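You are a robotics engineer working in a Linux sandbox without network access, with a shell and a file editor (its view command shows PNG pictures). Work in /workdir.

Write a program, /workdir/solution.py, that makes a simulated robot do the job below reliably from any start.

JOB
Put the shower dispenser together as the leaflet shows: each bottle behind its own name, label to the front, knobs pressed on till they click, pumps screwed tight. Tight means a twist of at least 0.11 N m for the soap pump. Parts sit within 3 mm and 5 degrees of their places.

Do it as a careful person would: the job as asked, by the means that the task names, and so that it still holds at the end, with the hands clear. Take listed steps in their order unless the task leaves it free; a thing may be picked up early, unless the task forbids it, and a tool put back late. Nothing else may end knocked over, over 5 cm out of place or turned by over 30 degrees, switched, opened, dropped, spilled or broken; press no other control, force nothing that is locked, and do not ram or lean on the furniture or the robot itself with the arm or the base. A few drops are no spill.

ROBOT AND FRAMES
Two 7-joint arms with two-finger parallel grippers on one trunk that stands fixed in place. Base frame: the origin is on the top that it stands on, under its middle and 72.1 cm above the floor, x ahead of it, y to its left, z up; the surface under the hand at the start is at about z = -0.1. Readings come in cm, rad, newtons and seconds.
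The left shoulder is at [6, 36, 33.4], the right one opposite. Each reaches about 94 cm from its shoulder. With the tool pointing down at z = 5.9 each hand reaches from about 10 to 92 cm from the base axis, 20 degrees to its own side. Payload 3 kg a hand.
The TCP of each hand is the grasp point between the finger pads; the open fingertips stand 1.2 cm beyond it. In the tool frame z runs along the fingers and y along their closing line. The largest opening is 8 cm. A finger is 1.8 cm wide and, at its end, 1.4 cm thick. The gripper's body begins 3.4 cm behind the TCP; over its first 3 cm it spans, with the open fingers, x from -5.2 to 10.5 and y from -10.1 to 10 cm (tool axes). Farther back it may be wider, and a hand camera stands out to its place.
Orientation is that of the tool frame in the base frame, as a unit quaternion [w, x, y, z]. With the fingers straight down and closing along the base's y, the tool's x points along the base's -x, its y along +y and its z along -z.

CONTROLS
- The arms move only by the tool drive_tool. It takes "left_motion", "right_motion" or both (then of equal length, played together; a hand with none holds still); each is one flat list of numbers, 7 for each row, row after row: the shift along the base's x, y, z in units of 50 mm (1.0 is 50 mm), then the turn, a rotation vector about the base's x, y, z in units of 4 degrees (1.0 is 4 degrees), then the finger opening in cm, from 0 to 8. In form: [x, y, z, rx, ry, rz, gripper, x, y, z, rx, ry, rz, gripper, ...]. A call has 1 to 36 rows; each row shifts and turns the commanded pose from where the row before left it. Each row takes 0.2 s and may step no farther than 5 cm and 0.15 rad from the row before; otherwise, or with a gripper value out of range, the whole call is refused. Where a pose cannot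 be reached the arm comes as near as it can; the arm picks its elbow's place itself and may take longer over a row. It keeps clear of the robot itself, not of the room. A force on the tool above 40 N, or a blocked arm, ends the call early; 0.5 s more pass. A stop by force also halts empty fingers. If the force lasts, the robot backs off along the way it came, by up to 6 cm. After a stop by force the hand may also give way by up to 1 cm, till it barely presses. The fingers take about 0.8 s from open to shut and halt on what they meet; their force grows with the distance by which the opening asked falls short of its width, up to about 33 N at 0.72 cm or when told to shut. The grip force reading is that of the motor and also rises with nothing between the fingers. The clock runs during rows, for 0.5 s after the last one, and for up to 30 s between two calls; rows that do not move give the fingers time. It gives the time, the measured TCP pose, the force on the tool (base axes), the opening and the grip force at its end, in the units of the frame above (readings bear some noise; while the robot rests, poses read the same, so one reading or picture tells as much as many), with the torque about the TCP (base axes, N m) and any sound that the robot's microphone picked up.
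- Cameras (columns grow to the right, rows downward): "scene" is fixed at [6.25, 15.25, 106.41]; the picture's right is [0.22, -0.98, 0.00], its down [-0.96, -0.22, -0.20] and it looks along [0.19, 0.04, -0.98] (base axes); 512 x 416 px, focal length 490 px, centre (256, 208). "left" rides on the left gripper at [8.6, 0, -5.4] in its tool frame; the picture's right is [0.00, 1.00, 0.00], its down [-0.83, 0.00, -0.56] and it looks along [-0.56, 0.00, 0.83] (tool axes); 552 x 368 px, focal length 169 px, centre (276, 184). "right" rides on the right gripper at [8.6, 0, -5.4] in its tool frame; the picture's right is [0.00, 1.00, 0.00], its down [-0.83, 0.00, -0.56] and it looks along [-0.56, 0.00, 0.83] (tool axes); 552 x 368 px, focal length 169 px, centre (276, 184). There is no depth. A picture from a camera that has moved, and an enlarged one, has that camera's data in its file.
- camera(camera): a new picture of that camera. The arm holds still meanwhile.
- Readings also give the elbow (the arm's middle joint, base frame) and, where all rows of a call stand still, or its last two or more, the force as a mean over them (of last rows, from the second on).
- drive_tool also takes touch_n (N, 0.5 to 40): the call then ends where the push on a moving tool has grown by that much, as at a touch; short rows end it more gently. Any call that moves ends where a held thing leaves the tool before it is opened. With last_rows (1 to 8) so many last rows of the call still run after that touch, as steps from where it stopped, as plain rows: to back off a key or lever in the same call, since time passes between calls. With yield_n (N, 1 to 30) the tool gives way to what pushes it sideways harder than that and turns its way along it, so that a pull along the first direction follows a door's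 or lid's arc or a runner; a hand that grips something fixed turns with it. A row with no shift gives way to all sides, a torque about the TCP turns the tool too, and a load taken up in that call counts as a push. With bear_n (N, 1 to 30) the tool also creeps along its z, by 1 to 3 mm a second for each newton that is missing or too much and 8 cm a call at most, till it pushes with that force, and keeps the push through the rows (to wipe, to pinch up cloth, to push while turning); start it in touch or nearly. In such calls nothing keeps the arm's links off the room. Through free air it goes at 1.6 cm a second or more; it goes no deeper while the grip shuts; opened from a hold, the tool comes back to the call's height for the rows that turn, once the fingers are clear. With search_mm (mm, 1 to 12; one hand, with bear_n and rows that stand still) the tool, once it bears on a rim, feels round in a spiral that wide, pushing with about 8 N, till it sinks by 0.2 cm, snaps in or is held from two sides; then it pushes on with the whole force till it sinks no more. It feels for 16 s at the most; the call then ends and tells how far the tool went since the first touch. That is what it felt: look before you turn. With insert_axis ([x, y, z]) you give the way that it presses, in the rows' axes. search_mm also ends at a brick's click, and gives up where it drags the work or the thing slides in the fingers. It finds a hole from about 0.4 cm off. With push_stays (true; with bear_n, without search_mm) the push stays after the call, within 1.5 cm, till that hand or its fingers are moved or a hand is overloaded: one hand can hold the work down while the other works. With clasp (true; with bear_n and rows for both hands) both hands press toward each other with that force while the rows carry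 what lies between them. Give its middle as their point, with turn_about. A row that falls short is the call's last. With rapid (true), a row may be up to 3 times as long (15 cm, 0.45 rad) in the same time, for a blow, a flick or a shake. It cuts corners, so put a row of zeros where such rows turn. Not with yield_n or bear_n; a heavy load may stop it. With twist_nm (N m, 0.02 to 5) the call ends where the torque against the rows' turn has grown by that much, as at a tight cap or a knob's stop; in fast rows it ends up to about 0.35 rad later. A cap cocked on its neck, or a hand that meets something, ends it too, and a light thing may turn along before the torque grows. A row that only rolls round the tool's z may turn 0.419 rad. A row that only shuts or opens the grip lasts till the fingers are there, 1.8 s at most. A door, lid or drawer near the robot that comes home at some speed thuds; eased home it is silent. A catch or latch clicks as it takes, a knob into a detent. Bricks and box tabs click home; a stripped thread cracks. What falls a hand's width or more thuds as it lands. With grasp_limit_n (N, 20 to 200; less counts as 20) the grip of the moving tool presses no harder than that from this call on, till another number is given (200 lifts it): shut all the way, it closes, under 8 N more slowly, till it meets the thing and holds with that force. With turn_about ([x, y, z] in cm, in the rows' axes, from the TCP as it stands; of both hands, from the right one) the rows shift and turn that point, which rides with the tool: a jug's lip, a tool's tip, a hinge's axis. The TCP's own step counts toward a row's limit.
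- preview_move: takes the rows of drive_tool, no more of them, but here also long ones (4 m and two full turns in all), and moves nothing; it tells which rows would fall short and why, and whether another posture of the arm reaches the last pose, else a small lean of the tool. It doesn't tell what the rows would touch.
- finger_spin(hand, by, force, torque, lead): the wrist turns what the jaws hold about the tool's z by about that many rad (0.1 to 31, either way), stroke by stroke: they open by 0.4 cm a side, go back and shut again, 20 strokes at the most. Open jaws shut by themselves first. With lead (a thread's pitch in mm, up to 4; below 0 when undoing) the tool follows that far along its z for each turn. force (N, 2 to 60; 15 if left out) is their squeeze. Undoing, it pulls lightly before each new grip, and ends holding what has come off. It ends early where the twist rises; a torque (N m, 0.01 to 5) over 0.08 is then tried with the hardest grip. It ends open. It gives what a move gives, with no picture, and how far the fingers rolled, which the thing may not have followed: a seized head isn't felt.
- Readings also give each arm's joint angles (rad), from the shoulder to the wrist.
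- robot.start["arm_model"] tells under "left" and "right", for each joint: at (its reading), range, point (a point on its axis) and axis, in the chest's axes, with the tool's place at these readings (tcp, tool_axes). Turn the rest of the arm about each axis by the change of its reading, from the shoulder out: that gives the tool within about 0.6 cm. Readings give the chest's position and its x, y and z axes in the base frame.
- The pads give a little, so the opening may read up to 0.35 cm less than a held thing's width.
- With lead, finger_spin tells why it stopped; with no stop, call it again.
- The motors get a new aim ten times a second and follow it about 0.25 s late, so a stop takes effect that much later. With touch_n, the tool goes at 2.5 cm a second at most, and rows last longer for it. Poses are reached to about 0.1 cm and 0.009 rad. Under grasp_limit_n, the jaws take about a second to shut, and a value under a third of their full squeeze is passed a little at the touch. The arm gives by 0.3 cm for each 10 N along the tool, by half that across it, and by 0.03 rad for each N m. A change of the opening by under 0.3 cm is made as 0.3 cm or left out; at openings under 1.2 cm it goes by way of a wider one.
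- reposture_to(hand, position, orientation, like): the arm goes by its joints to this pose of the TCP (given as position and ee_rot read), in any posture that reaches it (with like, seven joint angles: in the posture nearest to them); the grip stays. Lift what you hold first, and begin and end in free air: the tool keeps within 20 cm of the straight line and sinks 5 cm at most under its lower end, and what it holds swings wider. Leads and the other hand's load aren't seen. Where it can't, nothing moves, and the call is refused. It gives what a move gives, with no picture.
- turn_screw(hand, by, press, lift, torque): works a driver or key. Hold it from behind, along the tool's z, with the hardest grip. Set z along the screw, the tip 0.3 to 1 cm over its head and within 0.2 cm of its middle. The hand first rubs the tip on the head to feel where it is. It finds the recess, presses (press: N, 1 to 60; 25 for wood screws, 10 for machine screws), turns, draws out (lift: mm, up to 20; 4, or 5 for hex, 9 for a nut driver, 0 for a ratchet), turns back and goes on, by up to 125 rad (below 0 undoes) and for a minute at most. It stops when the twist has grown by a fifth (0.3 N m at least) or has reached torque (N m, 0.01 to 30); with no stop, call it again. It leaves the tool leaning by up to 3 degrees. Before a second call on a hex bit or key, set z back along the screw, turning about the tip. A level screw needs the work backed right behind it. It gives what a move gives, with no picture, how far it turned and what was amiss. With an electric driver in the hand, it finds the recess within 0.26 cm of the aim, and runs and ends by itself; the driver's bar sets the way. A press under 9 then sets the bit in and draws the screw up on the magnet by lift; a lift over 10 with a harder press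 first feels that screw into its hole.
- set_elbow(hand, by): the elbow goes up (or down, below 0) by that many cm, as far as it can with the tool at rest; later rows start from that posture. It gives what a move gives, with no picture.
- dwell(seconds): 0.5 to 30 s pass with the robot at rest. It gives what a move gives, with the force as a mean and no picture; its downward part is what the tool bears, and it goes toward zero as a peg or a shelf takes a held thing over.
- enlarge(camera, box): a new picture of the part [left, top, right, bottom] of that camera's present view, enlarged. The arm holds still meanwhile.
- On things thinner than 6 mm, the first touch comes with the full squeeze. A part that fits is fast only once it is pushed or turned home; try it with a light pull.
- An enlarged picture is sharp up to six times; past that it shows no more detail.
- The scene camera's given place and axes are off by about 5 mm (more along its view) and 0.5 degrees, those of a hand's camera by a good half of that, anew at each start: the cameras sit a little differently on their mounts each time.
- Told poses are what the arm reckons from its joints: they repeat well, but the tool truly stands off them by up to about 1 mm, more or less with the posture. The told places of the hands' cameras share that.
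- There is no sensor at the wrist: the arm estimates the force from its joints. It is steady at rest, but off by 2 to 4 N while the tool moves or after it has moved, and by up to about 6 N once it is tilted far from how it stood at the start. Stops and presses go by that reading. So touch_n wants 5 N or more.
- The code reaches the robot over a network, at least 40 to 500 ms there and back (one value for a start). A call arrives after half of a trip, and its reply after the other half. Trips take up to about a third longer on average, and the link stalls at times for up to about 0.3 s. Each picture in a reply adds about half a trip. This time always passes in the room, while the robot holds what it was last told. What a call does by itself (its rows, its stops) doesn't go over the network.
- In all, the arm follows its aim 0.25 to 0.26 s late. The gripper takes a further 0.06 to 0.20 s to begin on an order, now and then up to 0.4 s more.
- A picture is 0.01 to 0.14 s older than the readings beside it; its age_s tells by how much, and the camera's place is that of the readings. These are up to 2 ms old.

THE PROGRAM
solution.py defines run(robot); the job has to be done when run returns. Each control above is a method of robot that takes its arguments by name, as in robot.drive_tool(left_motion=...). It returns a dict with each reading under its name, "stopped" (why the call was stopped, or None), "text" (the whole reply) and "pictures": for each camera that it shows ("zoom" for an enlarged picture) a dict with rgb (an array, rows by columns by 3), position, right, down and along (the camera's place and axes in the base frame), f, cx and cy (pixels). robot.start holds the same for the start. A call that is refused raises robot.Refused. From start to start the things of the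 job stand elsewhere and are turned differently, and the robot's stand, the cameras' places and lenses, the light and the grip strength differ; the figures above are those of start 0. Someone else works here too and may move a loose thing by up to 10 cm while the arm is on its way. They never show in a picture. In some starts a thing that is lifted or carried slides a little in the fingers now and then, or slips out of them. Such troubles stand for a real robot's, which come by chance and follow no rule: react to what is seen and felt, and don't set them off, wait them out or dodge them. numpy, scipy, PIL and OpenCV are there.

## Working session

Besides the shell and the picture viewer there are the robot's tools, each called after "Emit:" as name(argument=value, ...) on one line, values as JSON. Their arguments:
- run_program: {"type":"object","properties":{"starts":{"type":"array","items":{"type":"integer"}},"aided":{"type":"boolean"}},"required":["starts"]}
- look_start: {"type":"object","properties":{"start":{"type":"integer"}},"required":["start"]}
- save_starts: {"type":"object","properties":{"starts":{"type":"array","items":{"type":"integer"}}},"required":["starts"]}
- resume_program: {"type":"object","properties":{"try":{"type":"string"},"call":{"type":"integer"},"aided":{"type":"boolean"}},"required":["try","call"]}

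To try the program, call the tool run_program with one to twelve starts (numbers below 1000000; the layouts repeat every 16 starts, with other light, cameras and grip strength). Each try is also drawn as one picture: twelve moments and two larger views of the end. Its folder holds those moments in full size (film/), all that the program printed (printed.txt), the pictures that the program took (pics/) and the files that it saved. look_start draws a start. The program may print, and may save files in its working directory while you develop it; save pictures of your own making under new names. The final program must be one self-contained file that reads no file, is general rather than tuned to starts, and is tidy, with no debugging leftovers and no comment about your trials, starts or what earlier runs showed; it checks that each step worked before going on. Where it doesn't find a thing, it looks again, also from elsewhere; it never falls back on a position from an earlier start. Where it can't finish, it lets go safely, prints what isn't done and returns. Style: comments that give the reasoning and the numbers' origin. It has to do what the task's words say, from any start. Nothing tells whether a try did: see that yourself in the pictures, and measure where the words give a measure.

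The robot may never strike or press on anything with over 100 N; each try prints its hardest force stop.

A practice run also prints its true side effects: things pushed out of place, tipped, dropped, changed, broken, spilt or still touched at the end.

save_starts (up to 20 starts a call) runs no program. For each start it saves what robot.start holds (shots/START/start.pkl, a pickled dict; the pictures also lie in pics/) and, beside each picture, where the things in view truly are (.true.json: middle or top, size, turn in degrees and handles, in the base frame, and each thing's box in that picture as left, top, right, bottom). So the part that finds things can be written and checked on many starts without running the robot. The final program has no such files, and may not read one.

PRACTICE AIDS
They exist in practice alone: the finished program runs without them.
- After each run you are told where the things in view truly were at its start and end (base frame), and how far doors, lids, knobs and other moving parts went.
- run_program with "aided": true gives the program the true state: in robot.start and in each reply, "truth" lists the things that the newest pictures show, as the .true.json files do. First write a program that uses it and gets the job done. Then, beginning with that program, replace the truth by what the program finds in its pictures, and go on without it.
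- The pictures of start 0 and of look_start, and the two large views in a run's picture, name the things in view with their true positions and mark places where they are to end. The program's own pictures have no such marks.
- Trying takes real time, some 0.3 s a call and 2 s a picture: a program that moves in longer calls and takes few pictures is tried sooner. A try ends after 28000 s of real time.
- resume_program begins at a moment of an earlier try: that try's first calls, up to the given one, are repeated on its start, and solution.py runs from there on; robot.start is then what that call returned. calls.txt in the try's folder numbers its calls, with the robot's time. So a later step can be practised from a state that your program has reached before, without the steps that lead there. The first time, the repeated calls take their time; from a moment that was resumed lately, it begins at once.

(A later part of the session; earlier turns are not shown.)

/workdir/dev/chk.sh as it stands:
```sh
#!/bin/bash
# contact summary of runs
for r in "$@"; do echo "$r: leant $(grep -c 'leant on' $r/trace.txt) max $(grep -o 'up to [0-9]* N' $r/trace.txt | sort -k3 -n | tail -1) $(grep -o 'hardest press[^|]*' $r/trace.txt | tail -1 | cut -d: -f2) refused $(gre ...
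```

Emit:
run_program(starts=[112,113,114,115,116,117,118,119,120,121,124,127], aided=true)

```text
start 112: the program ran to its end; ended at 1262 s after 684 calls; force stops 0; side effects: none; picture: runs/041_start112/film.png
truly, at the start (base frame, cm): dispenser caddy middle [39.4, 28.3, 5.0], turned -102.0 degrees; drip dish middle [16.3, 7.1, -0.2], turned -77.0 degrees; shampoo bottle middle [28.1, 55.7, 5.0], turned -43.0 degrees; conditioner bottle middle [14.3, 57.1, 5.0], turned -129.0 degrees; body wash bottle middle [28.8, 44.9, 5.0], turned -89.0 degrees; locking bar middle [37.1, 56.2, 0.3], turned -84.0 degrees; lock knob middle [23.1, 6.1, 0.0], turned -102.0 degrees; lock knob middle [36.1, -1.5, 0.0], turned -98.0 degrees; soap pump middle [41.9, 6.4, 6.3], turned -84.0 degrees; soap pump middle [42.6, -0.5, 6.3], turned -84.0 degrees; soap pump middle [43.3, -7.5, 6.3], turned -84.0 degrees; leaflet middle [59.0, 33.9, 12.3], turned -85.0 degrees
truly, at the end (base frame, cm): dispenser caddy middle [39.4, 28.3, 5.0], turned -102.0 degrees; drip dish middle [36.6, 29.0, 0.6], turned 78.0 degrees; shampoo bottle middle [43.0, 34.5, 5.8], turned -102.0 degrees; conditioner bottle middle [41.6, 27.9, 5.8], turned -103.0 degrees; body wash bottle middle [40.2, 21.2, 5.8], turned -103.0 degrees; locking bar middle [41.5, 27.8, 9.3], turned -102.0 degrees; lock knob middle [43.8, 38.4, 10.7], turned -28.0 degrees; lock knob middle [39.4, 17.3, 10.7], turned -49.0 degrees; soap pump middle [39.2, 21.4, 7.8], turned -102.0 degrees; soap pump middle [40.6, 28.1, 7.8], turned -102.0 degrees; soap pump middle [42.0, 34.7, 7.8], turned -101.0 degrees; leaflet middle [59.0, 33.9, 12.3], turned -85.0 degrees
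drip dish: the drip dish slipped out of the fingers
drip dish: the drip dish slipped out of the fingers
conditioner bottle: the conditioner bottle did not go down into its place
body wash bottle: the body wash bottle has slid in the fingers, so its way is planned anew
The dispenser is put together.

start 113: the program ran to its end; ended at 989 s after 543 calls; force stops 0; side effects: none; picture: runs/041_start113/film.png
truly, at the start (base frame, cm): dispenser caddy middle [37.7, 24.5, 5.3], turned -68.0 degrees; drip dish middle [22.1, 9.9, 0.0], turned -81.0 degrees; shampoo bottle middle [20.1, 53.1, 5.2], turned -82.0 degrees; conditioner bottle middle [27.5, 64.0, 5.2], turned -132.0 degrees; body wash bottle middle [29.6, 42.9, 5.2], turned -104.0 degrees; locking bar middle [38.9, 53.1, 0.6], turned -91.0 degrees; lock knob middle [34.8, 7.3, 0.3], turned -99.0 degrees; lock knob middle [29.6, 5.3, 0.3], turned -114.0 degrees; soap pump middle [38.3, 3.1, 6.5], turned -91.0 degrees; soap pump middle [38.2, -3.9, 6.5], turned -91.0 degrees; soap pump middle [38.1, -10.9, 6.5], turned -91.0 degrees; leaflet middle [59.4, 28.4, 12.5], turned -89.0 degrees
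truly, at the end (base frame, cm): dispenser caddy middle [37.7, 24.5, 5.3], turned -68.0 degrees; drip dish middle [35.2, 23.4, 0.8], turned -69.0 degrees; shampoo bottle middle [37.3, 31.6, 6.0], turned -70.0 degrees; conditioner bottle middle [39.8, 25.3, 6.0], turned -70.0 degrees; body wash bottle middle [42.3, 19.0, 6.0], turned -70.0 degrees; locking bar middle [39.8, 25.4, 9.5], turned 112.0 degrees; lock knob middle [43.8, 15.3, 10.9], turned 45.0 degrees; lock knob middle [35.8, 35.3, 10.9], turned -151.0 degrees; soap pump middle [41.4, 18.6, 8.0], turned -69.0 degrees; soap pump middle [38.9, 24.9, 8.0], turned -69.0 degrees; soap pump middle [36.4, 31.3, 8.0], turned -68.0 degrees; leaflet middle [59.4, 28.4, 12.5], turned -89.0 degrees
The dispenser is put together.

start 114: the program ran to its end; ended at 1003 s after 568 calls; force stops 0; side effects: none; picture: runs/041_start114/film.png
truly, at the start (base frame, cm): dispenser caddy middle [40.7, -19.9, 5.1], turned -82.0 degrees; drip dish middle [29.3, -40.5, -0.2], turned -75.0 degrees; shampoo bottle middle [23.4, 5.8, 5.0], turned -66.0 degrees; conditioner bottle middle [26.1, 17.1, 5.0], turned -66.0 degrees; body wash bottle middle [15.9, -12.8, 5.0], turned -105.0 degrees; locking bar middle [39.6, 8.2, 0.4], turned -84.0 degrees; lock knob middle [38.3, -38.4, 0.1], turned -95.0 degrees; lock knob middle [39.3, -51.8, 0.1], turned -117.0 degrees; soap pump middle [44.9, -41.6, 6.3], turned -84.0 degrees; soap pump middle [45.7, -48.5, 6.3], turned -84.0 degrees; soap pump middle [46.4, -55.5, 6.3], turned -84.0 degrees; leaflet middle [59.2, -25.0, 12.3], turned -84.0 degrees
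truly, at the end (base frame, cm): dispenser caddy middle [40.7, -19.9, 5.1], turned -81.0 degrees; drip dish middle [37.9, -20.4, 0.6], turned 99.0 degrees; shampoo bottle middle [41.9, -12.8, 5.8], turned -83.0 degrees; conditioner bottle middle [42.9, -19.6, 5.8], turned -83.0 degrees; body wash bottle middle [43.9, -26.3, 5.8], turned -83.0 degrees; locking bar middle [42.9, -19.6, 9.3], turned -82.0 degrees; lock knob middle [44.5, -30.2, 10.7], turned -118.0 degrees; lock knob middle [41.3, -8.9, 10.7], turned -79.0 degrees; soap pump middle [41.9, -19.7, 7.8], turned -82.0 degrees; soap pump middle [42.9, -26.4, 7.8], turned -82.0 degrees; soap pump middle [40.9, -13.0, 7.8], turned -82.0 degrees; leaflet middle [59.2, -25.0, 12.3], turned -84.0 degrees
looking round: the pictures of the caddy do not agree
The dispenser is put together.

start 115: the program ran to its end; ended at 1041 s after 528 calls; force stops 0; side effects: none; picture: runs/041_start115/film.png
truly, at the start (base frame, cm): dispenser caddy middle [39.1, -25.3, 5.4], turned -94.0 degrees; drip dish middle [23.6, -50.3, 0.2], turned -57.0 degrees; shampoo bottle middle [16.3, -5.7, 5.4], turned -69.0 degrees; conditioner bottle middle [30.5, 14.1, 5.4], turned -106.0 degrees; body wash bottle middle [29.0, -2.4, 5.4], turned -113.0 degrees; locking bar middle [41.3, 6.2, 0.7], turned -87.0 degrees; lock knob middle [33.4, -46.5, 0.4], turned -102.0 degrees; lock knob middle [34.2, -55.7, 0.4], turned -62.0 degrees; soap pump middle [42.8, -44.4, 6.7], turned -89.0 degrees; soap pump middle [42.9, -51.4, 6.7], turned -89.0 degrees; soap pump middle [43.1, -58.4, 6.7], turned -89.0 degrees; leaflet middle [63.2, -15.7, 12.7], turned -80.0 degrees
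truly, at the end (base frame, cm): dispenser caddy middle [39.1, -25.3, 5.4], turned -94.0 degrees; drip dish middle [36.4, -25.1, 1.0], turned 86.0 degrees; shampoo bottle middle [41.8, -18.7, 6.2], turned -95.0 degrees; conditioner bottle middle [41.4, -25.5, 6.2], turned -95.0 degrees; body wash bottle middle [40.9, -32.3, 6.2], turned -95.0 degrees; locking bar middle [41.4, -25.5, 9.7], turned -94.0 degrees; lock knob middle [40.7, -36.3, 11.1], turned -73.0 degrees; lock knob middle [42.1, -14.7, 11.1], turned -9.0 degrees; soap pump middle [40.9, -18.7, 8.2], turned -93.0 degrees; soap pump middle [40.4, -25.4, 8.2], turned -94.0 degrees; soap pump middle [39.9, -32.2, 8.2], turned -93.0 degrees; leaflet middle [63.2, -15.7, 12.7], turned -80.0 degrees
The dispenser is put together.

start 116: the program ran to its end; ended at 1356 s after 638 calls; force stops 0; side effects: none; picture: runs/041_start116/film.png
truly, at the start (base frame, cm): dispenser caddy middle [39.7, -20.9, 5.2], turned -63.0 degrees; drip dish middle [21.3, -45.5, 0.0], turned -73.0 degrees; shampoo bottle middle [31.1, 10.2, 5.2], turned -77.0 degrees; conditioner bottle middle [19.7, 11.1, 5.2], turned -118.0 degrees; body wash bottle middle [22.7, -3.3, 5.2], turned -79.0 degrees; locking bar middle [44.3, 10.0, 0.5], turned -96.0 degrees; lock knob middle [23.1, -30.2, 0.2], turned -125.0 degrees; lock knob middle [29.9, -47.1, 0.2], turned -107.0 degrees; soap pump middle [39.5, -40.5, 6.5], turned -95.0 degrees; soap pump middle [38.8, -47.5, 6.5], turned -95.0 degrees; soap pump middle [38.2, -54.5, 6.5], turned -95.0 degrees; leaflet middle [63.5, -32.3, 12.5], turned -95.0 degrees
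truly, at the end (base frame, cm): dispenser caddy middle [38.9, -14.0, 5.2], turned -62.0 degrees; drip dish middle [36.3, -15.2, 0.8], turned -62.0 degrees; shampoo bottle middle [37.8, -6.9, 6.0], turned -64.0 degrees; conditioner bottle middle [40.9, -12.9, 6.0], turned -64.0 degrees; body wash bottle middle [44.0, -18.9, 6.0], turned -64.0 degrees; locking bar middle [40.9, -12.9, 9.4], turned -63.0 degrees; lock knob middle [45.9, -22.5, 10.9], turned -68.0 degrees; lock knob middle [35.9, -3.3, 10.9], turned 132.0 degrees; soap pump middle [36.9, -7.4, 8.0], turned -63.0 degrees; soap pump middle [43.1, -19.4, 8.0], turned -63.0 degrees; soap pump middle [40.0, -13.4, 8.0], turned -63.0 degrees; leaflet middle [63.5, -32.3, 12.5], turned -95.0 degrees
looking round: the pictures of the caddy do not agree
drip dish: the drip dish slipped out of the fingers
The dispenser is put together.

start 117: the program ran to its end; ended at 1731 s after 856 calls; force stops 0; side effects: none; picture: runs/041_start117/film.png
truly, at the start (base frame, cm): dispenser caddy middle [29.7, -21.5, 5.6], turned -74.0 degrees; drip dish middle [20.1, -53.7, 0.4], turned -96.0 degrees; shampoo bottle middle [14.5, -3.4, 5.6], turned -66.0 degrees; conditioner bottle middle [20.9, 10.4, 5.6], turned -86.0 degrees; body wash bottle middle [15.5, -12.6, 5.6], turned -84.0 degrees; locking bar middle [37.3, 5.4, 0.9], turned -93.0 degrees; lock knob middle [31.0, -39.0, 0.6], turned -97.0 degrees; soap pump middle [34.7, -44.5, 6.9], turned -93.0 degrees; soap pump middle [34.3, -51.5, 6.9], turned -93.0 degrees; soap pump middle [34.0, -58.5, 6.9], turned -93.0 degrees; leaflet middle [52.8, -14.6, 12.9], turned -92.0 degrees
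truly, at the end (base frame, cm): dispenser caddy middle [29.7, -21.5, 5.6], turned -74.0 degrees; drip dish middle [27.0, -22.3, 1.2], turned 106.0 degrees; shampoo bottle middle [30.0, -14.3, 6.4], turned -75.0 degrees; conditioner bottle middle [31.9, -20.9, 6.4], turned -75.0 degrees; body wash bottle middle [33.8, -27.4, 6.4], turned -75.0 degrees; locking bar middle [31.8, -20.9, 9.8], turned 106.0 degrees; lock knob middle [28.8, -10.5, 11.3], turned 106.0 degrees; lock knob middle [34.9, -31.2, 11.3], turned -74.0 degrees; soap pump middle [29.0, -14.6, 8.4], turned -75.0 degrees; soap pump middle [30.9, -21.1, 8.4], turned -74.0 degrees; soap pump middle [32.8, -27.7, 8.4], turned -74.0 degrees; leaflet middle [52.8, -14.6, 12.9], turned -92.0 degrees
drip dish: something is under the drip dish
drip dish: the drip dish slipped out of the fingers
drip dish: the drip dish slipped out of the fingers
drip dish: the drip dish slipped out of the fingers
drip dish: the drip dish has slid in the fingers, so its way is planned anew
The dispenser is put together.

start 118: the program ran to its end; ended at 1017 s after 566 calls; force stops 0; side effects: none; picture: runs/041_start118/film.png
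truly, at the start (base frame, cm): dispenser caddy middle [36.9, -14.2, 5.5], turned -105.0 degrees; drip dish middle [24.1, -42.4, 0.2], turned -68.0 degrees; shampoo bottle middle [17.1, 12.4, 5.4], turned -72.0 degrees; conditioner bottle middle [31.4, 14.9, 5.4], turned -136.0 degrees; body wash bottle middle [19.5, 1.8, 5.4], turned -119.0 degrees; locking bar middle [39.6, 14.7, 0.8], turned -90.0 degrees; lock knob middle [34.0, -33.8, 0.5], turned -70.0 degrees; lock knob middle [33.2, -40.7, 0.5], turned -122.0 degrees; soap pump middle [39.9, -35.3, 6.7], turned -90.0 degrees; soap pump middle [39.9, -42.3, 6.7], turned -90.0 degrees; soap pump middle [40.0, -49.3, 6.7], turned -90.0 degrees; leaflet middle [60.9, -15.6, 12.7], turned -81.0 degrees
truly, at the end (base frame, cm): dispenser caddy middle [36.9, -14.3, 5.5], turned -105.0 degrees; drip dish middle [34.1, -13.6, 1.0], turned 75.0 degrees; shampoo bottle middle [40.8, -8.2, 6.2], turned -106.0 degrees; conditioner bottle middle [39.1, -14.8, 6.2], turned -106.0 degrees; body wash bottle middle [37.3, -21.4, 6.2], turned -106.0 degrees; locking bar middle [39.1, -14.8, 9.7], turned -105.0 degrees; lock knob middle [36.3, -25.3, 11.1], turned -91.0 degrees; lock knob middle [41.8, -4.4, 11.1], turned -146.0 degrees; soap pump middle [39.8, -8.0, 8.2], turned -105.0 degrees; soap pump middle [38.1, -14.6, 8.2], turned -106.0 degrees; soap pump middle [36.4, -21.1, 8.2], turned -105.0 degrees; leaflet middle [60.9, -15.6, 12.7], turned -81.0 degrees
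The dispenser is put together.

start 119: the program ran to its end; ended at 960 s after 576 calls; force stops 0; side effects: none; picture: runs/041_start119/film.png
truly, at the start (base frame, cm): dispenser caddy middle [33.5, -24.8, 5.0], turned -98.0 degrees; drip dish middle [17.9, -46.3, -0.2], turned -94.0 degrees; shampoo bottle middle [18.1, 6.4, 5.0], turned -72.0 degrees; conditioner bottle middle [14.1, 15.3, 5.0], turned -76.0 degrees; body wash bottle middle [13.9, -10.7, 5.0], turned -60.0 degrees; locking bar middle [36.3, 6.3, 0.3], turned -92.0 degrees; lock knob middle [28.1, -43.2, 0.0], turned -92.0 degrees; lock knob middle [24.5, -52.4, 0.0], turned -115.0 degrees; soap pump middle [34.6, -43.7, 6.3], turned -92.0 degrees; soap pump middle [34.4, -50.7, 6.3], turned -92.0 degrees; soap pump middle [34.2, -57.7, 6.3], turned -92.0 degrees; leaflet middle [58.3, -19.9, 12.3], turned -97.0 degrees
truly, at the end (base frame, cm): dispenser caddy middle [33.5, -24.8, 5.0], turned -98.0 degrees; drip dish middle [30.8, -24.3, 0.6], turned 82.0 degrees; shampoo bottle middle [36.7, -18.4, 5.8], turned -100.0 degrees; conditioner bottle middle [35.7, -25.1, 5.8], turned -100.0 degrees; body wash bottle middle [34.8, -31.8, 5.8], turned -100.0 degrees; locking bar middle [35.7, -25.1, 9.3], turned -98.0 degrees; lock knob middle [34.2, -35.8, 10.7], turned 103.0 degrees; lock knob middle [37.3, -14.4, 10.7], turned -31.0 degrees; soap pump middle [35.7, -18.2, 7.8], turned -99.0 degrees; soap pump middle [34.8, -24.9, 7.8], turned -99.0 degrees; soap pump middle [33.8, -31.7, 7.8], turned -99.0 degrees; leaflet middle [58.3, -19.9, 12.3], turned -97.0 degrees
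The dispenser is put together.

start 120: the program ran to its end; ended at 1162 s after 566 calls; force stops 0; side effects: none; picture: runs/041_start120/film.png
truly, at the start (base frame, cm): dispenser caddy middle [40.2, -17.0, 5.9], turned -62.0 degrees; drip dish middle [25.0, -39.6, 0.6], turned -99.0 degrees; shampoo bottle middle [14.1, 10.0, 5.8], turned -45.0 degrees; conditioner bottle middle [28.1, 12.0, 5.8], turned -112.0 degrees; body wash bottle middle [20.8, -5.3, 5.8], turned -48.0 degrees; locking bar middle [37.4, 12.0, 1.2], turned -86.0 degrees; lock knob middle [33.9, -34.9, 0.9], turned -89.0 degrees; lock knob middle [32.4, -46.9, 0.9], turned -60.0 degrees; soap pump middle [40.9, -37.9, 7.1], turned -86.0 degrees; soap pump middle [41.4, -44.9, 7.1], turned -86.0 degrees; soap pump middle [41.8, -51.9, 7.1], turned -86.0 degrees; leaflet middle [61.7, -17.3, 13.1], turned -86.0 degrees
truly, at the end (base frame, cm): dispenser caddy middle [40.2, -17.0, 5.9], turned -62.0 degrees; drip dish middle [37.8, -18.2, 1.4], turned 118.0 degrees; shampoo bottle middle [39.0, -9.9, 6.6], turned -64.0 degrees; conditioner bottle middle [42.2, -15.9, 6.6], turned -64.0 degrees; body wash bottle middle [45.4, -21.9, 6.6], turned -64.0 degrees; locking bar middle [42.2, -16.0, 10.1], turned -62.0 degrees; lock knob middle [47.3, -25.4, 11.5], turned -120.0 degrees; lock knob middle [37.2, -6.4, 11.5], turned -4.0 degrees; soap pump middle [44.5, -22.4, 8.6], turned -63.0 degrees; soap pump middle [41.3, -16.4, 8.6], turned -63.0 degrees; soap pump middle [38.1, -10.4, 8.6], turned -63.0 degrees; leaflet middle [61.7, -17.3, 13.1], turned -86.0 degrees
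The dispenser is put together.

start 121: the program ran to its end; ended at 1079 s after 611 calls; force stops 0; side effects: none; picture: runs/041_start121/film.png
truly, at the start (base frame, cm): dispenser caddy middle [26.9, -14.1, 5.4], turned -53.0 degrees; drip dish middle [33.3, -41.6, 0.2], turned -73.0 degrees; shampoo bottle middle [6.1, 9.6, 5.4], turned -8.0 degrees; conditioner bottle middle [-3.8, 19.7, 5.4], turned -77.0 degrees; body wash bottle middle [5.6, -10.1, 5.4], turned -34.0 degrees; locking bar middle [12.8, 15.5, 0.7], turned -42.0 degrees; lock knob middle [42.9, -26.8, 0.4], turned -42.0 degrees; lock knob middle [43.8, -34.7, 0.4], turned -44.0 degrees; soap pump middle [46.3, -21.3, 6.7], turned -47.0 degrees; soap pump middle [51.0, -26.5, 6.7], turned -47.0 degrees; soap pump middle [55.8, -31.6, 6.7], turned -47.0 degrees; leaflet middle [44.0, 5.2, 12.7], turned -50.0 degrees
truly, at the end (base frame, cm): dispenser caddy middle [26.9, -14.1, 5.4], turned -53.0 degrees; drip dish middle [24.6, -15.8, 1.0], turned -52.0 degrees; shampoo bottle middle [24.6, -7.3, 6.2], turned -54.0 degrees; conditioner bottle middle [28.7, -12.7, 6.2], turned -54.0 degrees; body wash bottle middle [32.8, -18.1, 6.2], turned -54.0 degrees; locking bar middle [28.7, -12.6, 9.7], turned -53.0 degrees; lock knob middle [22.1, -4.1, 11.1], turned 146.0 degrees; lock knob middle [35.2, -21.3, 11.1], turned -67.0 degrees; soap pump middle [27.9, -13.3, 8.2], turned -53.0 degrees; soap pump middle [32.0, -18.7, 8.2], turned -53.0 degrees; soap pump middle [23.8, -7.9, 8.2], turned -53.0 degrees; leaflet middle [44.0, 5.2, 12.7], turned -50.0 degrees
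The dispenser is put together.

start 124: the program ran to its end; ended at 1058 s after 595 calls; force stops 0; side effects: none; picture: runs/041_start124/film.png
truly, at the start (base frame, cm): dispenser caddy middle [38.9, -13.1, 5.9], turned -110.0 degrees; drip dish middle [19.8, -33.3, 0.6], turned -58.0 degrees; shampoo bottle middle [18.7, 4.0, 5.8], turned -109.0 degrees; conditioner bottle middle [35.6, 21.9, 5.8], turned -112.0 degrees; body wash bottle middle [29.0, 9.6, 5.8], turned -81.0 degrees; locking bar middle [43.1, 14.1, 1.2], turned -87.0 degrees; lock knob middle [29.3, -32.0, 0.9], turned -92.0 degrees; lock knob middle [23.5, -45.7, 0.9], turned -107.0 degrees; soap pump middle [42.8, -36.4, 7.1], turned -90.0 degrees; soap pump middle [42.8, -43.4, 7.1], turned -90.0 degrees; soap pump middle [42.9, -50.4, 7.1], turned -90.0 degrees; leaflet middle [66.3, -13.4, 13.1], turned -87.0 degrees
truly, at the end (base frame, cm): dispenser caddy middle [38.9, -13.1, 5.9], turned -110.0 degrees; drip dish middle [36.3, -12.2, 1.4], turned 70.0 degrees; shampoo bottle middle [43.3, -7.5, 6.6], turned -111.0 degrees; conditioner bottle middle [41.0, -13.9, 6.6], turned -111.0 degrees; body wash bottle middle [38.7, -20.3, 6.6], turned -111.0 degrees; locking bar middle [41.0, -13.8, 10.1], turned -110.0 degrees; lock knob middle [37.4, -24.0, 11.5], turned -56.0 degrees; lock knob middle [44.6, -3.7, 11.5], turned 74.0 degrees; soap pump middle [37.8, -19.9, 8.6], turned -110.0 degrees; soap pump middle [40.1, -13.5, 8.6], turned -110.0 degrees; soap pump middle [42.4, -7.1, 8.6], turned -111.0 degrees; leaflet middle [66.3, -13.4, 13.1], turned -87.0 degrees
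body wash bottle: the body wash bottle has slid in the fingers, so its way is planned anew
second knob: the second knob slipped out of the fingers
The dispenser is put together.

start 127: the program ran to its end; ended at 1137 s after 559 calls; force stops 0; side effects: none; picture: runs/041_start127/film.png
truly, at the start (base frame, cm): dispenser caddy middle [42.8, -18.6, 5.2], turned -58.0 degrees; drip dish middle [23.1, -40.3, -0.1], turned -88.0 degrees; shampoo bottle middle [13.4, -1.0, 5.1], turned -42.0 degrees; conditioner bottle middle [21.4, 11.2, 5.1], turned -82.0 degrees; body wash bottle middle [17.6, -14.1, 5.1], turned -54.0 degrees; locking bar middle [39.0, 8.3, 0.5], turned -84.0 degrees; lock knob middle [35.7, -43.6, 0.2], turned -74.0 degrees; lock knob middle [39.5, -53.0, 0.2], turned -96.0 degrees; soap pump middle [44.4, -41.4, 6.4], turned -84.0 degrees; soap pump middle [45.2, -48.4, 6.4], turned -84.0 degrees; soap pump middle [45.9, -55.4, 6.4], turned -84.0 degrees; leaflet middle [66.3, -21.1, 12.4], turned -83.0 degrees
truly, at the end (base frame, cm): dispenser caddy middle [42.8, -18.6, 5.2], turned -58.0 degrees; drip dish middle [40.5, -20.2, 0.7], turned -58.0 degrees; shampoo bottle middle [41.1, -11.7, 5.9], turned -60.0 degrees; conditioner bottle middle [44.7, -17.4, 5.9], turned -60.0 degrees; body wash bottle middle [48.3, -23.2, 5.9], turned -60.0 degrees; locking bar middle [44.7, -17.5, 9.4], turned -58.0 degrees; lock knob middle [39.0, -8.3, 10.8], turned 15.0 degrees; lock knob middle [50.4, -26.6, 10.8], turned 29.0 degrees; soap pump middle [40.3, -12.2, 7.9], turned -59.0 degrees; soap pump middle [47.5, -23.7, 7.9], turned -59.0 degrees; soap pump middle [43.9, -18.0, 7.9], turned -59.0 degrees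; leaflet middle [66.3, -21.1, 12.4], turned -83.0 degrees
The dispenser is put together.
```

```bash
cd /workdir; dev/chk.sh runs/041*; cat dev/slips.sh; dev/slips.sh runs/041* 2>/dev/null | head -30
```

```text
runs/041_start112: leant 0 max   refused 0 posture 0 felt 1 beside 6 heard  2 snap  cpu 69.
runs/041_start113: leant 0 max   refused 0 posture 1 felt 0 beside 0 heard  2 snap  cpu 66.
runs/041_start114: leant 0 max   refused 0 posture 1 felt 0 beside 0 heard  2 snap  cpu 58.
runs/041_start115: leant 0 max   refused 0 posture 0 felt 0 beside 0 heard  2 snap  cpu 49.
runs/041_start116: leant 0 max   refused 2 posture 0 felt 0 beside 0 heard  2 snap  cpu 70.
runs/041_start117: leant 0 max   refused 1 posture 0 felt 0 beside 0 heard  2 snap  cpu 155
runs/041_start118: leant 0 max   refused 1 posture 0 felt 0 beside 0 heard  2 snap  cpu 59.
runs/041_start119: leant 0 max   refused 1 posture 0 felt 0 beside 2 heard  2 snap  cpu 61.
runs/041_start120: leant 0 max   refused 0 posture 0 felt 0 beside 0 heard  2 snap  cpu 52.
runs/041_start121: leant 0 max   refused 17 posture 1 felt 0 beside 0 heard  1 snap 1 snap  cpu 99.
runs/041_start124: leant 0 max   refused 6 posture 0 felt 0 beside 2 heard  2 snap  cpu 93.
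runs/041_start127: leant 0 max   refused 0 posture 1 felt 0 beside 0 heard  2 snap  cpu 58.
#!/bin/bash
for f in "$@"; do grep -A2 "left the tool" $f/trace.txt | grep -v "^--" | sed -e 's/ F \[.*stopped/ stopped/' -e 's/: the held thing.*heard/ heard/' -e 's/: the held thing.*//' | grep "stopped\|TRUTH" | cut -c1-190 | sed "s|^|${f#runs/} |"; done
041_start112 65 125.5 drive_tool {'right_motion': ([-4.92, 1.04, -12.14, 0.0, 0.0, 0.0], 17, 0.0)} -> [36.22, 25.47, 11.27] stopped in row 10 (right hand)
041_start112    TRUTH drip dish [39.7, 28.1, 4.0] 78.0 18
041_start112 117 218.3 drive_tool {'right_motion': ([0.0, 0.0, -2.79, 0.0, 0.0, 0.0], 10, 0.0), 'touch_n': 7.0} -> [35.15, 32.61, 4.23] stopped in row 5 (right hand)
041_start116 101 206.7 reposture_to {'hand': 'right', 'position': [34.64, -15.92, 24.44], 'like': [0.91, -0.49, -0.25, 2.79, -0.37, 0.89, -1.12]} -> [38.38, -18.22, 25.62] stopped (right hand)
041_start116    TRUTH drip dish [40.9, -13.5, 4.7] 100.0 6
041_start117 76 166.0 drive_tool {'right_motion': ([0.07, -0.03, -15.45, 0.11, 0.28, 0.15], 7, 0.0), 'touch_n': 12.0} -> [39.85, 21.4, 4.59] stopped in row 7 (right hand)
041_start117    TRUTH drip dish [48.6, 24.1, 0.4] -164.0 0
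041_start117 109 228.4 drive_tool {'left_motion': ([0.0, 0.0, 1.67, 0.0, 0.0, 0.0], 1, 0.0), 'touch_n': 12.0} -> [49.1, 22.37, 3.18] stopped in row 1 (left hand)
041_start117 153 317.8 drive_tool {'left_motion': ([-4.75, -1.35, -12.08, 0.0, 0.0, 0.0], 17, 0.0)} -> [25.31, -22.82, 6.99] stopped in row 17 (left hand)
041_start117    TRUTH drip dish [25.8, -22.7, 2.4] -73.0 90
041_start124 305 522.4 drive_tool {'right_motion': ([0.0, 0.0, 2.43, 0.0, 0.0, 0.0], 2, 0.0), 'touch_n': 12.0} -> [23.5, -45.7, 3.95] stopped in row 2 (right hand)
```

```bash
cd /workdir; sed -n '/^take conditioner/,/^take locking/p' runs/041_start112/log.txt | cut -c1-190 | head -70
```

```text
take conditioner bottle left 4.09 [0.00 0.00 10.70 yaw 150.0 tilt 145.6] [-0.47 -0.12 -0.56  2.92 -0.53  0.9  -3.33]
   legs 2 drift [ 0.03 -0.01 -0.03  0.   -0.01  0.    0.01]
find conditioner bottle 0.73 [14.45 57.08 -0.89 yaw -129.3 tilt 0.0]
   label conditioner bottle [0.   0.   0.99 1.  ] [   0.    0.  539. 1760.] [ 1.   -0.13 -0.97 -1.  ]
   width 2.36
   grip [-0.05 -0.03  0.1 ] [ 0.11  0.37 -0.46] 0.82
   legs 2 drift [-0.    0.    0.   -0.   -0.01  0.    0.  ] [ 0.08  0.01 -0.05  2.57  0.53  1.05 -2.66]
   caddy [0.06 0.07 -0.11 yaw -0.1 tilt 0.0] 0.74 [0.02 0.05 -0.08 yaw -0.8 tilt 0.0] 0.72
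   grip [-0.12  0.01  0.13] [-3.65  0.54 -4.39] 0.79
   lowered [0.01 0.03 3.13 yaw -0.4 tilt 0.2] [ 0.6 -0.7 -1.1] True
   BESIDE
   lowered [0.05 0.15 3.21 yaw -0.6 tilt 0.4] [ 1.5 -0.5 -0.7] True
   BESIDE
   lowered [0.05 -0.13 3.20 yaw -0.6 tilt 0.3] [-2.1 -0.2  1.6] True
   BESIDE
   lowered [-0.09 0.09 3.22 yaw -0.2 tilt 0.3] [-1.6 -0.2  1.2] True
   BESIDE
   lowered [0.07 0.09 3.27 yaw -0.3 tilt 0.3] [-1.2  0.9  1.3] True
   BESIDE
conditioner bottle: the conditioner bottle did not go down into its place
TROUBLE at call 272
checkpoint t272 call 272
   legs 2 drift [ 0.02  0.   -0.02 -0.   -0.    0.    0.  ] [ 0.07  0.04 -0.03  2.52  0.47  1.09 -2.7 ]
   caddy [-0.01 -0.03 -0.01 yaw -0.0 tilt 0.0] 0.76 [-0.02 -0.03 0.00 yaw -0.3 tilt 0.0] 0.76
   grip [-0.07 -0.02  0.02] [-1.27  0.01 -1.57] 0.82
   lowered [0.04 0.01 0.03 yaw -0.1 tilt 0.0] [ 1.4  1.5 -0.1] True
   caddy [-0.04 0.03 0.05 yaw 0.1 tilt 0.0] 0.72 [-0.04 0.03 0.05 yaw 0.1 tilt 0.0] 0.72
   seat conditioner bottle [0.00 -0.06 0.01 yaw 1.1 tilt 0.0] 0.82 [0.00 -0.07 0.06 yaw 1.1 tilt 0.2] 0.82
   label conditioner bottle [0.  0.  0.  0.1] [1309.    0.    0. 1009.] [ 1.   -0.13 -0.97  0.81]
checkpoint 3 call 293
find body wash bottle 0.81 [28.93 44.79 -0.87 yaw 91.8 tilt 0.0]
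   label body wash bottle [1. 0. 0. 1.] [ 816.    0.    0. 1858.] [-1.  0.  0. -1.]
find body wash bottle 0.76 [28.92 45.04 -0.88 yaw -179.5 tilt 0.0]
   label body wash bottle [1. 0. 0. 0.] [2073.    0.    0.    0.] [-1.  0. -1. -1.]
take body wash bottle left 2.12 [0.00 0.00 10.70 yaw 90.0 tilt 145.6] [-0.32 -0.02  0.04  2.81 -0.19  0.94 -3.26]
   legs 2 drift [ 0.03  0.   -0.03  0.   -0.01  0.    0.  ]
find body wash bottle 0.71 [28.86 44.85 -0.93 yaw -89.0 tilt 0.0]
   label body wash bottle [0. 0. 1. 0.] [   0.    0. 2590.    0.] [ 0. -1. -1. -1.]
   width 2.22
   grip [ 0.69 -0.03  1.11] [0.02 0.06 0.03] 0.84
body wash bottle: the body wash bottle has slid in the fingers, so its way is planned anew
TROUBLE at call 317
checkpoint t317 call 317
   legs 2 drift [-0.03 -0.    0.03  0.   -0.01 -0.    0.  ] [ 0.36  0.11  0.    2.37  0.1   1.26 -3.04]
   caddy [0.04 -0.03 -0.01 yaw -0.1 tilt 0.0] 0.61 [0.04 -0.03 -0.01 yaw -0.3 tilt 0.0] 0.62
   grip [-0.01  0.    0.03] [0.11 0.62 0.07] 0.8
   lowered [-0.01 -0.00 -0.04 yaw -0.2 tilt 0.2] [ 1.1 -1.2  3.3] True
   caddy [-0.04 0.01 -0.00 yaw 0.1 tilt 0.0] 0.73 [-0.04 0.01 -0.00 yaw 0.1 tilt 0.0] 0.73
   seat body wash bottle [-0.07 -0.08 -0.00 yaw 0.5 tilt 0.0] 0.81 [-0.07 -0.08 -0.02 yaw 0.7 tilt 0.1] 0.81
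   label body wash bottle [0.   0.   0.   0.24] [1312.    0.    0. 1026.] [ 1. -1. -1. -1.]
checkpoint 4 call 336
take locking bar left 0.53 [0.00 0.00 1.33 yaw 180.0 tilt 180.0] [-0.51  0.35 -0.02  2.75  0.19  0.04  0.95]
```

```bash
cd /workdir; sed -n '/^take drip/,/^take shampoo/p' runs/041_start117/log.txt | cut -c1-190 | head -110
```

```text
take drip dish right 3.74 [-9.25 0.00 1.80 yaw -90.0 tilt 180.0] [-1.09  0.32  0.2   2.87  0.94 -0.08  1.41]
   legs 2 drift [ 0.05  0.   -0.03 -0.02  0.1   0.01 -0.08]
find drip dish 0.71 [20.20 -53.67 -0.24 yaw 84.2 tilt 0.0]
   width 0.23
   no way no clear way for the right arm
   legs 2 drift [-0.03  0.    0.04  0.   -0.04 -0.01  0.02] [1.07 1.07 0.   1.17 0.   0.91 0.27]
   station [48.82 23.98 -0.28 yaw -43.7 tilt 0.0]
   lowered [0.00 0.11 0.52 yaw -0.0 tilt 0.5] [-0.9 -0.4 -0.5] True
drip dish: something is under the drip dish
TROUBLE at call 71
checkpoint t71 call 71
drip dish: the drip dish slipped out of the fingers
TROUBLE at call 76
checkpoint t76 call 76
seek drip dish 0.67 [48.45 24.07 -0.28 yaw 16.4 tilt 0.0]
checkpoint x97 call 97
      trial [48.48 24.14 -0.31 yaw 16.4 tilt 0.5] 0.79 0.73
      trial [48.48 24.14 -0.31 yaw 16.4 tilt 0.6] 0.79 0.73
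      trial [48.49 24.15 1.48 yaw 16.4 tilt 179.6] 0.8 0.74
      trial [48.48 24.14 -0.31 yaw 16.4 tilt 0.5] 0.79 0.73
      trial [48.33 25.26 2.24 yaw -162.0 tilt 113.0] 0.42 0.25
      trial [48.49 24.14 1.44 yaw -163.6 tilt 179.7] 0.8 0.74
      trial [48.53 24.00 -0.20 yaw -163.5 tilt 14.0] 0.69 0.62
      trial [48.48 24.14 -0.31 yaw -163.6 tilt 0.5] 0.79 0.73
      trial [49.78 25.01 0.58 yaw -160.3 tilt 100.1] 0.37 0.18
      trial [48.49 24.15 1.48 yaw 16.4 tilt 179.5] 0.8 0.74
      trial [48.49 24.15 1.48 yaw 16.4 tilt 179.6] 0.8 0.74
      trial [48.48 24.14 -0.31 yaw 16.4 tilt 0.5] 0.79 0.73
examined drip dish 0.74 [48.49 24.15 1.48 yaw 16.4 tilt 179.6]
   ripple 0.022
   ripple 0.009
   ripple 0.04
   turned over [48.48 24.14 -0.31 yaw 16.4 tilt 0.5]
take drip dish left 0.89 [0.00 -1.85 1.80 yaw 180.0 tilt 180.0] [ 0.38  0.45 -0.05  2.51  0.12  0.19  0.5 ]
   legs 2 drift [-0.14 -0.    0.11 -0.   -0.19  0.    0.14]
find drip dish 0.66 [48.53 24.15 -0.28 yaw 16.4 tilt 0.0]
   width 0.23
drip dish: the drip dish slipped out of the fingers
TROUBLE at call 109
checkpoint t109 call 109
seek drip dish 0.69 [48.53 23.93 -0.27 yaw 15.4 tilt 0.0]
checkpoint x128 call 128
      trial [48.53 23.92 -0.31 yaw 15.4 tilt 0.2] 0.78 0.72
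      trial [49.08 23.71 0.88 yaw 15.4 tilt 98.4] 0.46 0.23
      trial [48.53 23.92 -0.31 yaw 15.4 tilt 0.2] 0.78 0.72
      trial [49.43 24.15 -0.44 yaw -164.6 tilt 0.7] 0.68 0.59
      trial [48.93 24.91 1.37 yaw -170.6 tilt 111.9] 0.39 0.24
      trial [48.54 24.18 0.99 yaw -164.3 tilt 48.5] 0.56 0.42
      trial [48.53 23.96 1.47 yaw -164.6 tilt 179.6] 0.78 0.72
      trial [48.60 23.70 1.51 yaw -164.6 tilt 167.4] 0.63 0.58
      trial [48.53 23.96 1.47 yaw 15.4 tilt 179.6] 0.78 0.72
      trial [48.53 23.96 1.47 yaw 15.4 tilt 179.6] 0.78 0.72
      trial [48.88 24.37 1.24 yaw 15.5 tilt 76.5] 0.48 0.24
      trial [48.53 23.96 1.47 yaw 15.4 tilt 179.6] 0.78 0.72
examined drip dish 0.72 [48.53 23.92 -0.31 yaw 15.4 tilt 0.2]
   ripple 0.027
   ripple 0.01
   ripple 0.036
take drip dish left 0.93 [0.00 1.85 1.80 yaw -0.0 tilt 180.0] [ 0.24  0.42  0.    2.57 -0.    0.15 -2.63]
   legs 2 drift [-0.01  0.    0.01 -0.   -0.01 -0.    0.01]
find drip dish 0.48 [48.58 23.90 -0.29 yaw 15.5 tilt 0.0]
   width 0.23
   grip [0.   0.05 0.02] [0.01 0.1  0.02] 0.78
   legs 3 drift [-0.03  0.    0.03  0.   -0.03 -0.    0.03] [ 1.29  0.61 -0.03  1.94  0.03  0.59 -0.05]
   caddy [-0.05 0.07 0.01 yaw -0.0 tilt 0.0] 0.7 [-0.06 0.04 0.00 yaw -0.2 tilt 0.0] 0.7
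drip dish: the drip dish slipped out of the fingers
TROUBLE at call 153
checkpoint t153 call 153
seek drip dish 0.0 None
checkpoint x177 call 177
      trial [27.00 -22.25 3.29 yaw 106.6 tilt 7.2] 0.5 0.37
      trial [24.98 -22.75 2.41 yaw -73.5 tilt 87.9] 0.78 0.5
      trial [26.42 -22.40 2.38 yaw 106.4 tilt 91.3] 0.81 0.52
      trial [24.98 -22.75 2.41 yaw -73.5 tilt 87.9] 0.78 0.5
      trial [24.98 -22.75 2.41 yaw -73.5 tilt 87.9] 0.78 0.5
      trial [26.42 -22.40 2.38 yaw 106.4 tilt 91.3] 0.81 0.52
      trial [26.42 -22.40 2.38 yaw -73.6 tilt 91.3] 0.81 0.52
      trial [24.98 -22.76 2.41 yaw -73.5 tilt 87.9] 0.78 0.5
      trial [25.45 -24.23 2.37 yaw 106.4 tilt 86.4] 0.7 0.5
      trial [27.08 -23.59 4.56 yaw 106.7 tilt 173.4] 0.6 0.45
      trial [26.42 -22.41 2.37 yaw -73.6 tilt 91.3] 0.81 0.52
      trial [24.98 -22.75 2.41 yaw 106.5 tilt 87.9] 0.78 0.5
examined drip dish 0.52 [26.42 -22.40 2.38 yaw -73.6 tilt 91.3]
   ripple 0.001
   ripple 0.0
   ripple 0.027
   turned over [25.01 -22.75 2.38 yaw -73.5 tilt 86.5]
RELAY
take drip dish left 10.43 [4.00 -1.50 0.75 yaw 17.2 tilt 90.0] [ 1.29  0.9  -0.03  1.42 -0.05  1.12 -3.12]
   legs 3 drift [-0.64  0.25  0.91 -0.04 -0.77  0.21  0.37]
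   confirm [25.01 -22.89 2.42 yaw -73.7 tilt 89.3] 0.83
   width 1.5
   grip [ 0.02  0.06 -0.03] [-0.5  -0.49 -0.32] 0.8
   legs 2 drift [-0.02  0.    0.02 -0.   -0.01 -0.    0.01] [ 0.29  0.37  0.    2.36  0.02  0.71 -3.11]
   station [44.58 23.17 1.72 yaw -13.7 tilt 90.0]
   grip [-0.04  0.01  0.05] [ 0.07  0.16 -0.  ] 0.81
   lowered [0.07 0.09 0.01 yaw -0.2 tilt 0.1] [ 0.  -0.8 -0.1] True
seek drip dish 0.65 [44.94 24.87 1.72 yaw -13.8 tilt 90.0]
checkpoint x227 call 227
      trial [44.89 24.78 1.71 yaw -13.9 tilt 89.9] 0.81 0.71
      trial [44.46 23.03 1.79 yaw -13.9 tilt 98.5] 0.64 0.54
      trial [44.89 24.78 1.71 yaw -13.9 tilt 89.9] 0.81 0.71
      trial [44.54 23.32 1.68 yaw 166.1 tilt 89.0] 0.8 0.69
      trial [44.89 24.78 1.71 yaw 166.1 tilt 89.9] 0.81 0.71
      trial [44.89 24.78 1.71 yaw -13.9 tilt 89.9] 0.81 0.71
      trial [45.89 22.99 1.66 yaw 166.1 tilt 89.0] 0.72 0.59
      trial [44.54 23.31 1.67 yaw 166.1 tilt 89.0] 0.8 0.69
      trial [41.90 25.52 1.69 yaw -13.8 tilt 89.9] 0.66 0.49
      trial [44.54 23.32 1.67 yaw -13.9 tilt 89.0] 0.8 0.69
      trial [44.89 24.78 1.71 yaw -13.9 tilt 89.9] 0.81 0.71
```

```bash
cd /workdir; for n in 027 028 031 034 035 039 041; do for d in runs/${n}_*; do s=$(grep -h "slipped out\|has slid" $d/printed.txt | sed 's/:.*slipped.*/ OUT/; s/:.*slid.*/ slid/' | tr '\n' ';'); [ -n "$s" ] && echo "${d#runs/} $s"; done; done; ls -d runs/027_* runs/028_* runs/031_* runs/034_* runs/035_* runs/039_* runs/041_* | wc -l
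```

```text
027_start10 drip dish OUT;
027_start5 drip dish OUT;drip dish OUT;
027_start9 conditioner bottle OUT;
028_start10 drip dish OUT;drip dish OUT;
028_start6 drip dish OUT;drip dish OUT;
028_start7 shampoo bottle OUT;
031_start10 shampoo bottle OUT;
031_start4 conditioner bottle OUT;
031_start7 drip dish slid;drip dish slid;conditioner bottle OUT;
035_start18 locking bar slid;
035_start23 drip dish slid;drip dish slid;drip dish slid;
035_start38 second pump slid;
035_start39 drip dish OUT;
035_start41 first knob slid;first knob slid;
035_start42 shampoo bottle OUT;shampoo bottle OUT;shampoo bottle OUT;shampoo bottle OUT;first knob slid;
039_start103 first knob OUT;first knob slid;first knob OUT;
039_start104 drip dish OUT;
039_start105 shampoo bottle OUT;
039_start108 conditioner bottle OUT;
039_start111 drip dish OUT;conditioner bottle OUT;
041_start112 drip dish OUT;drip dish OUT;body wash bottle slid;
041_start116 drip dish OUT;
041_start117 drip dish OUT;drip dish OUT;drip dish OUT;drip dish slid;
041_start124 body wash bottle slid;second knob OUT;
74
```

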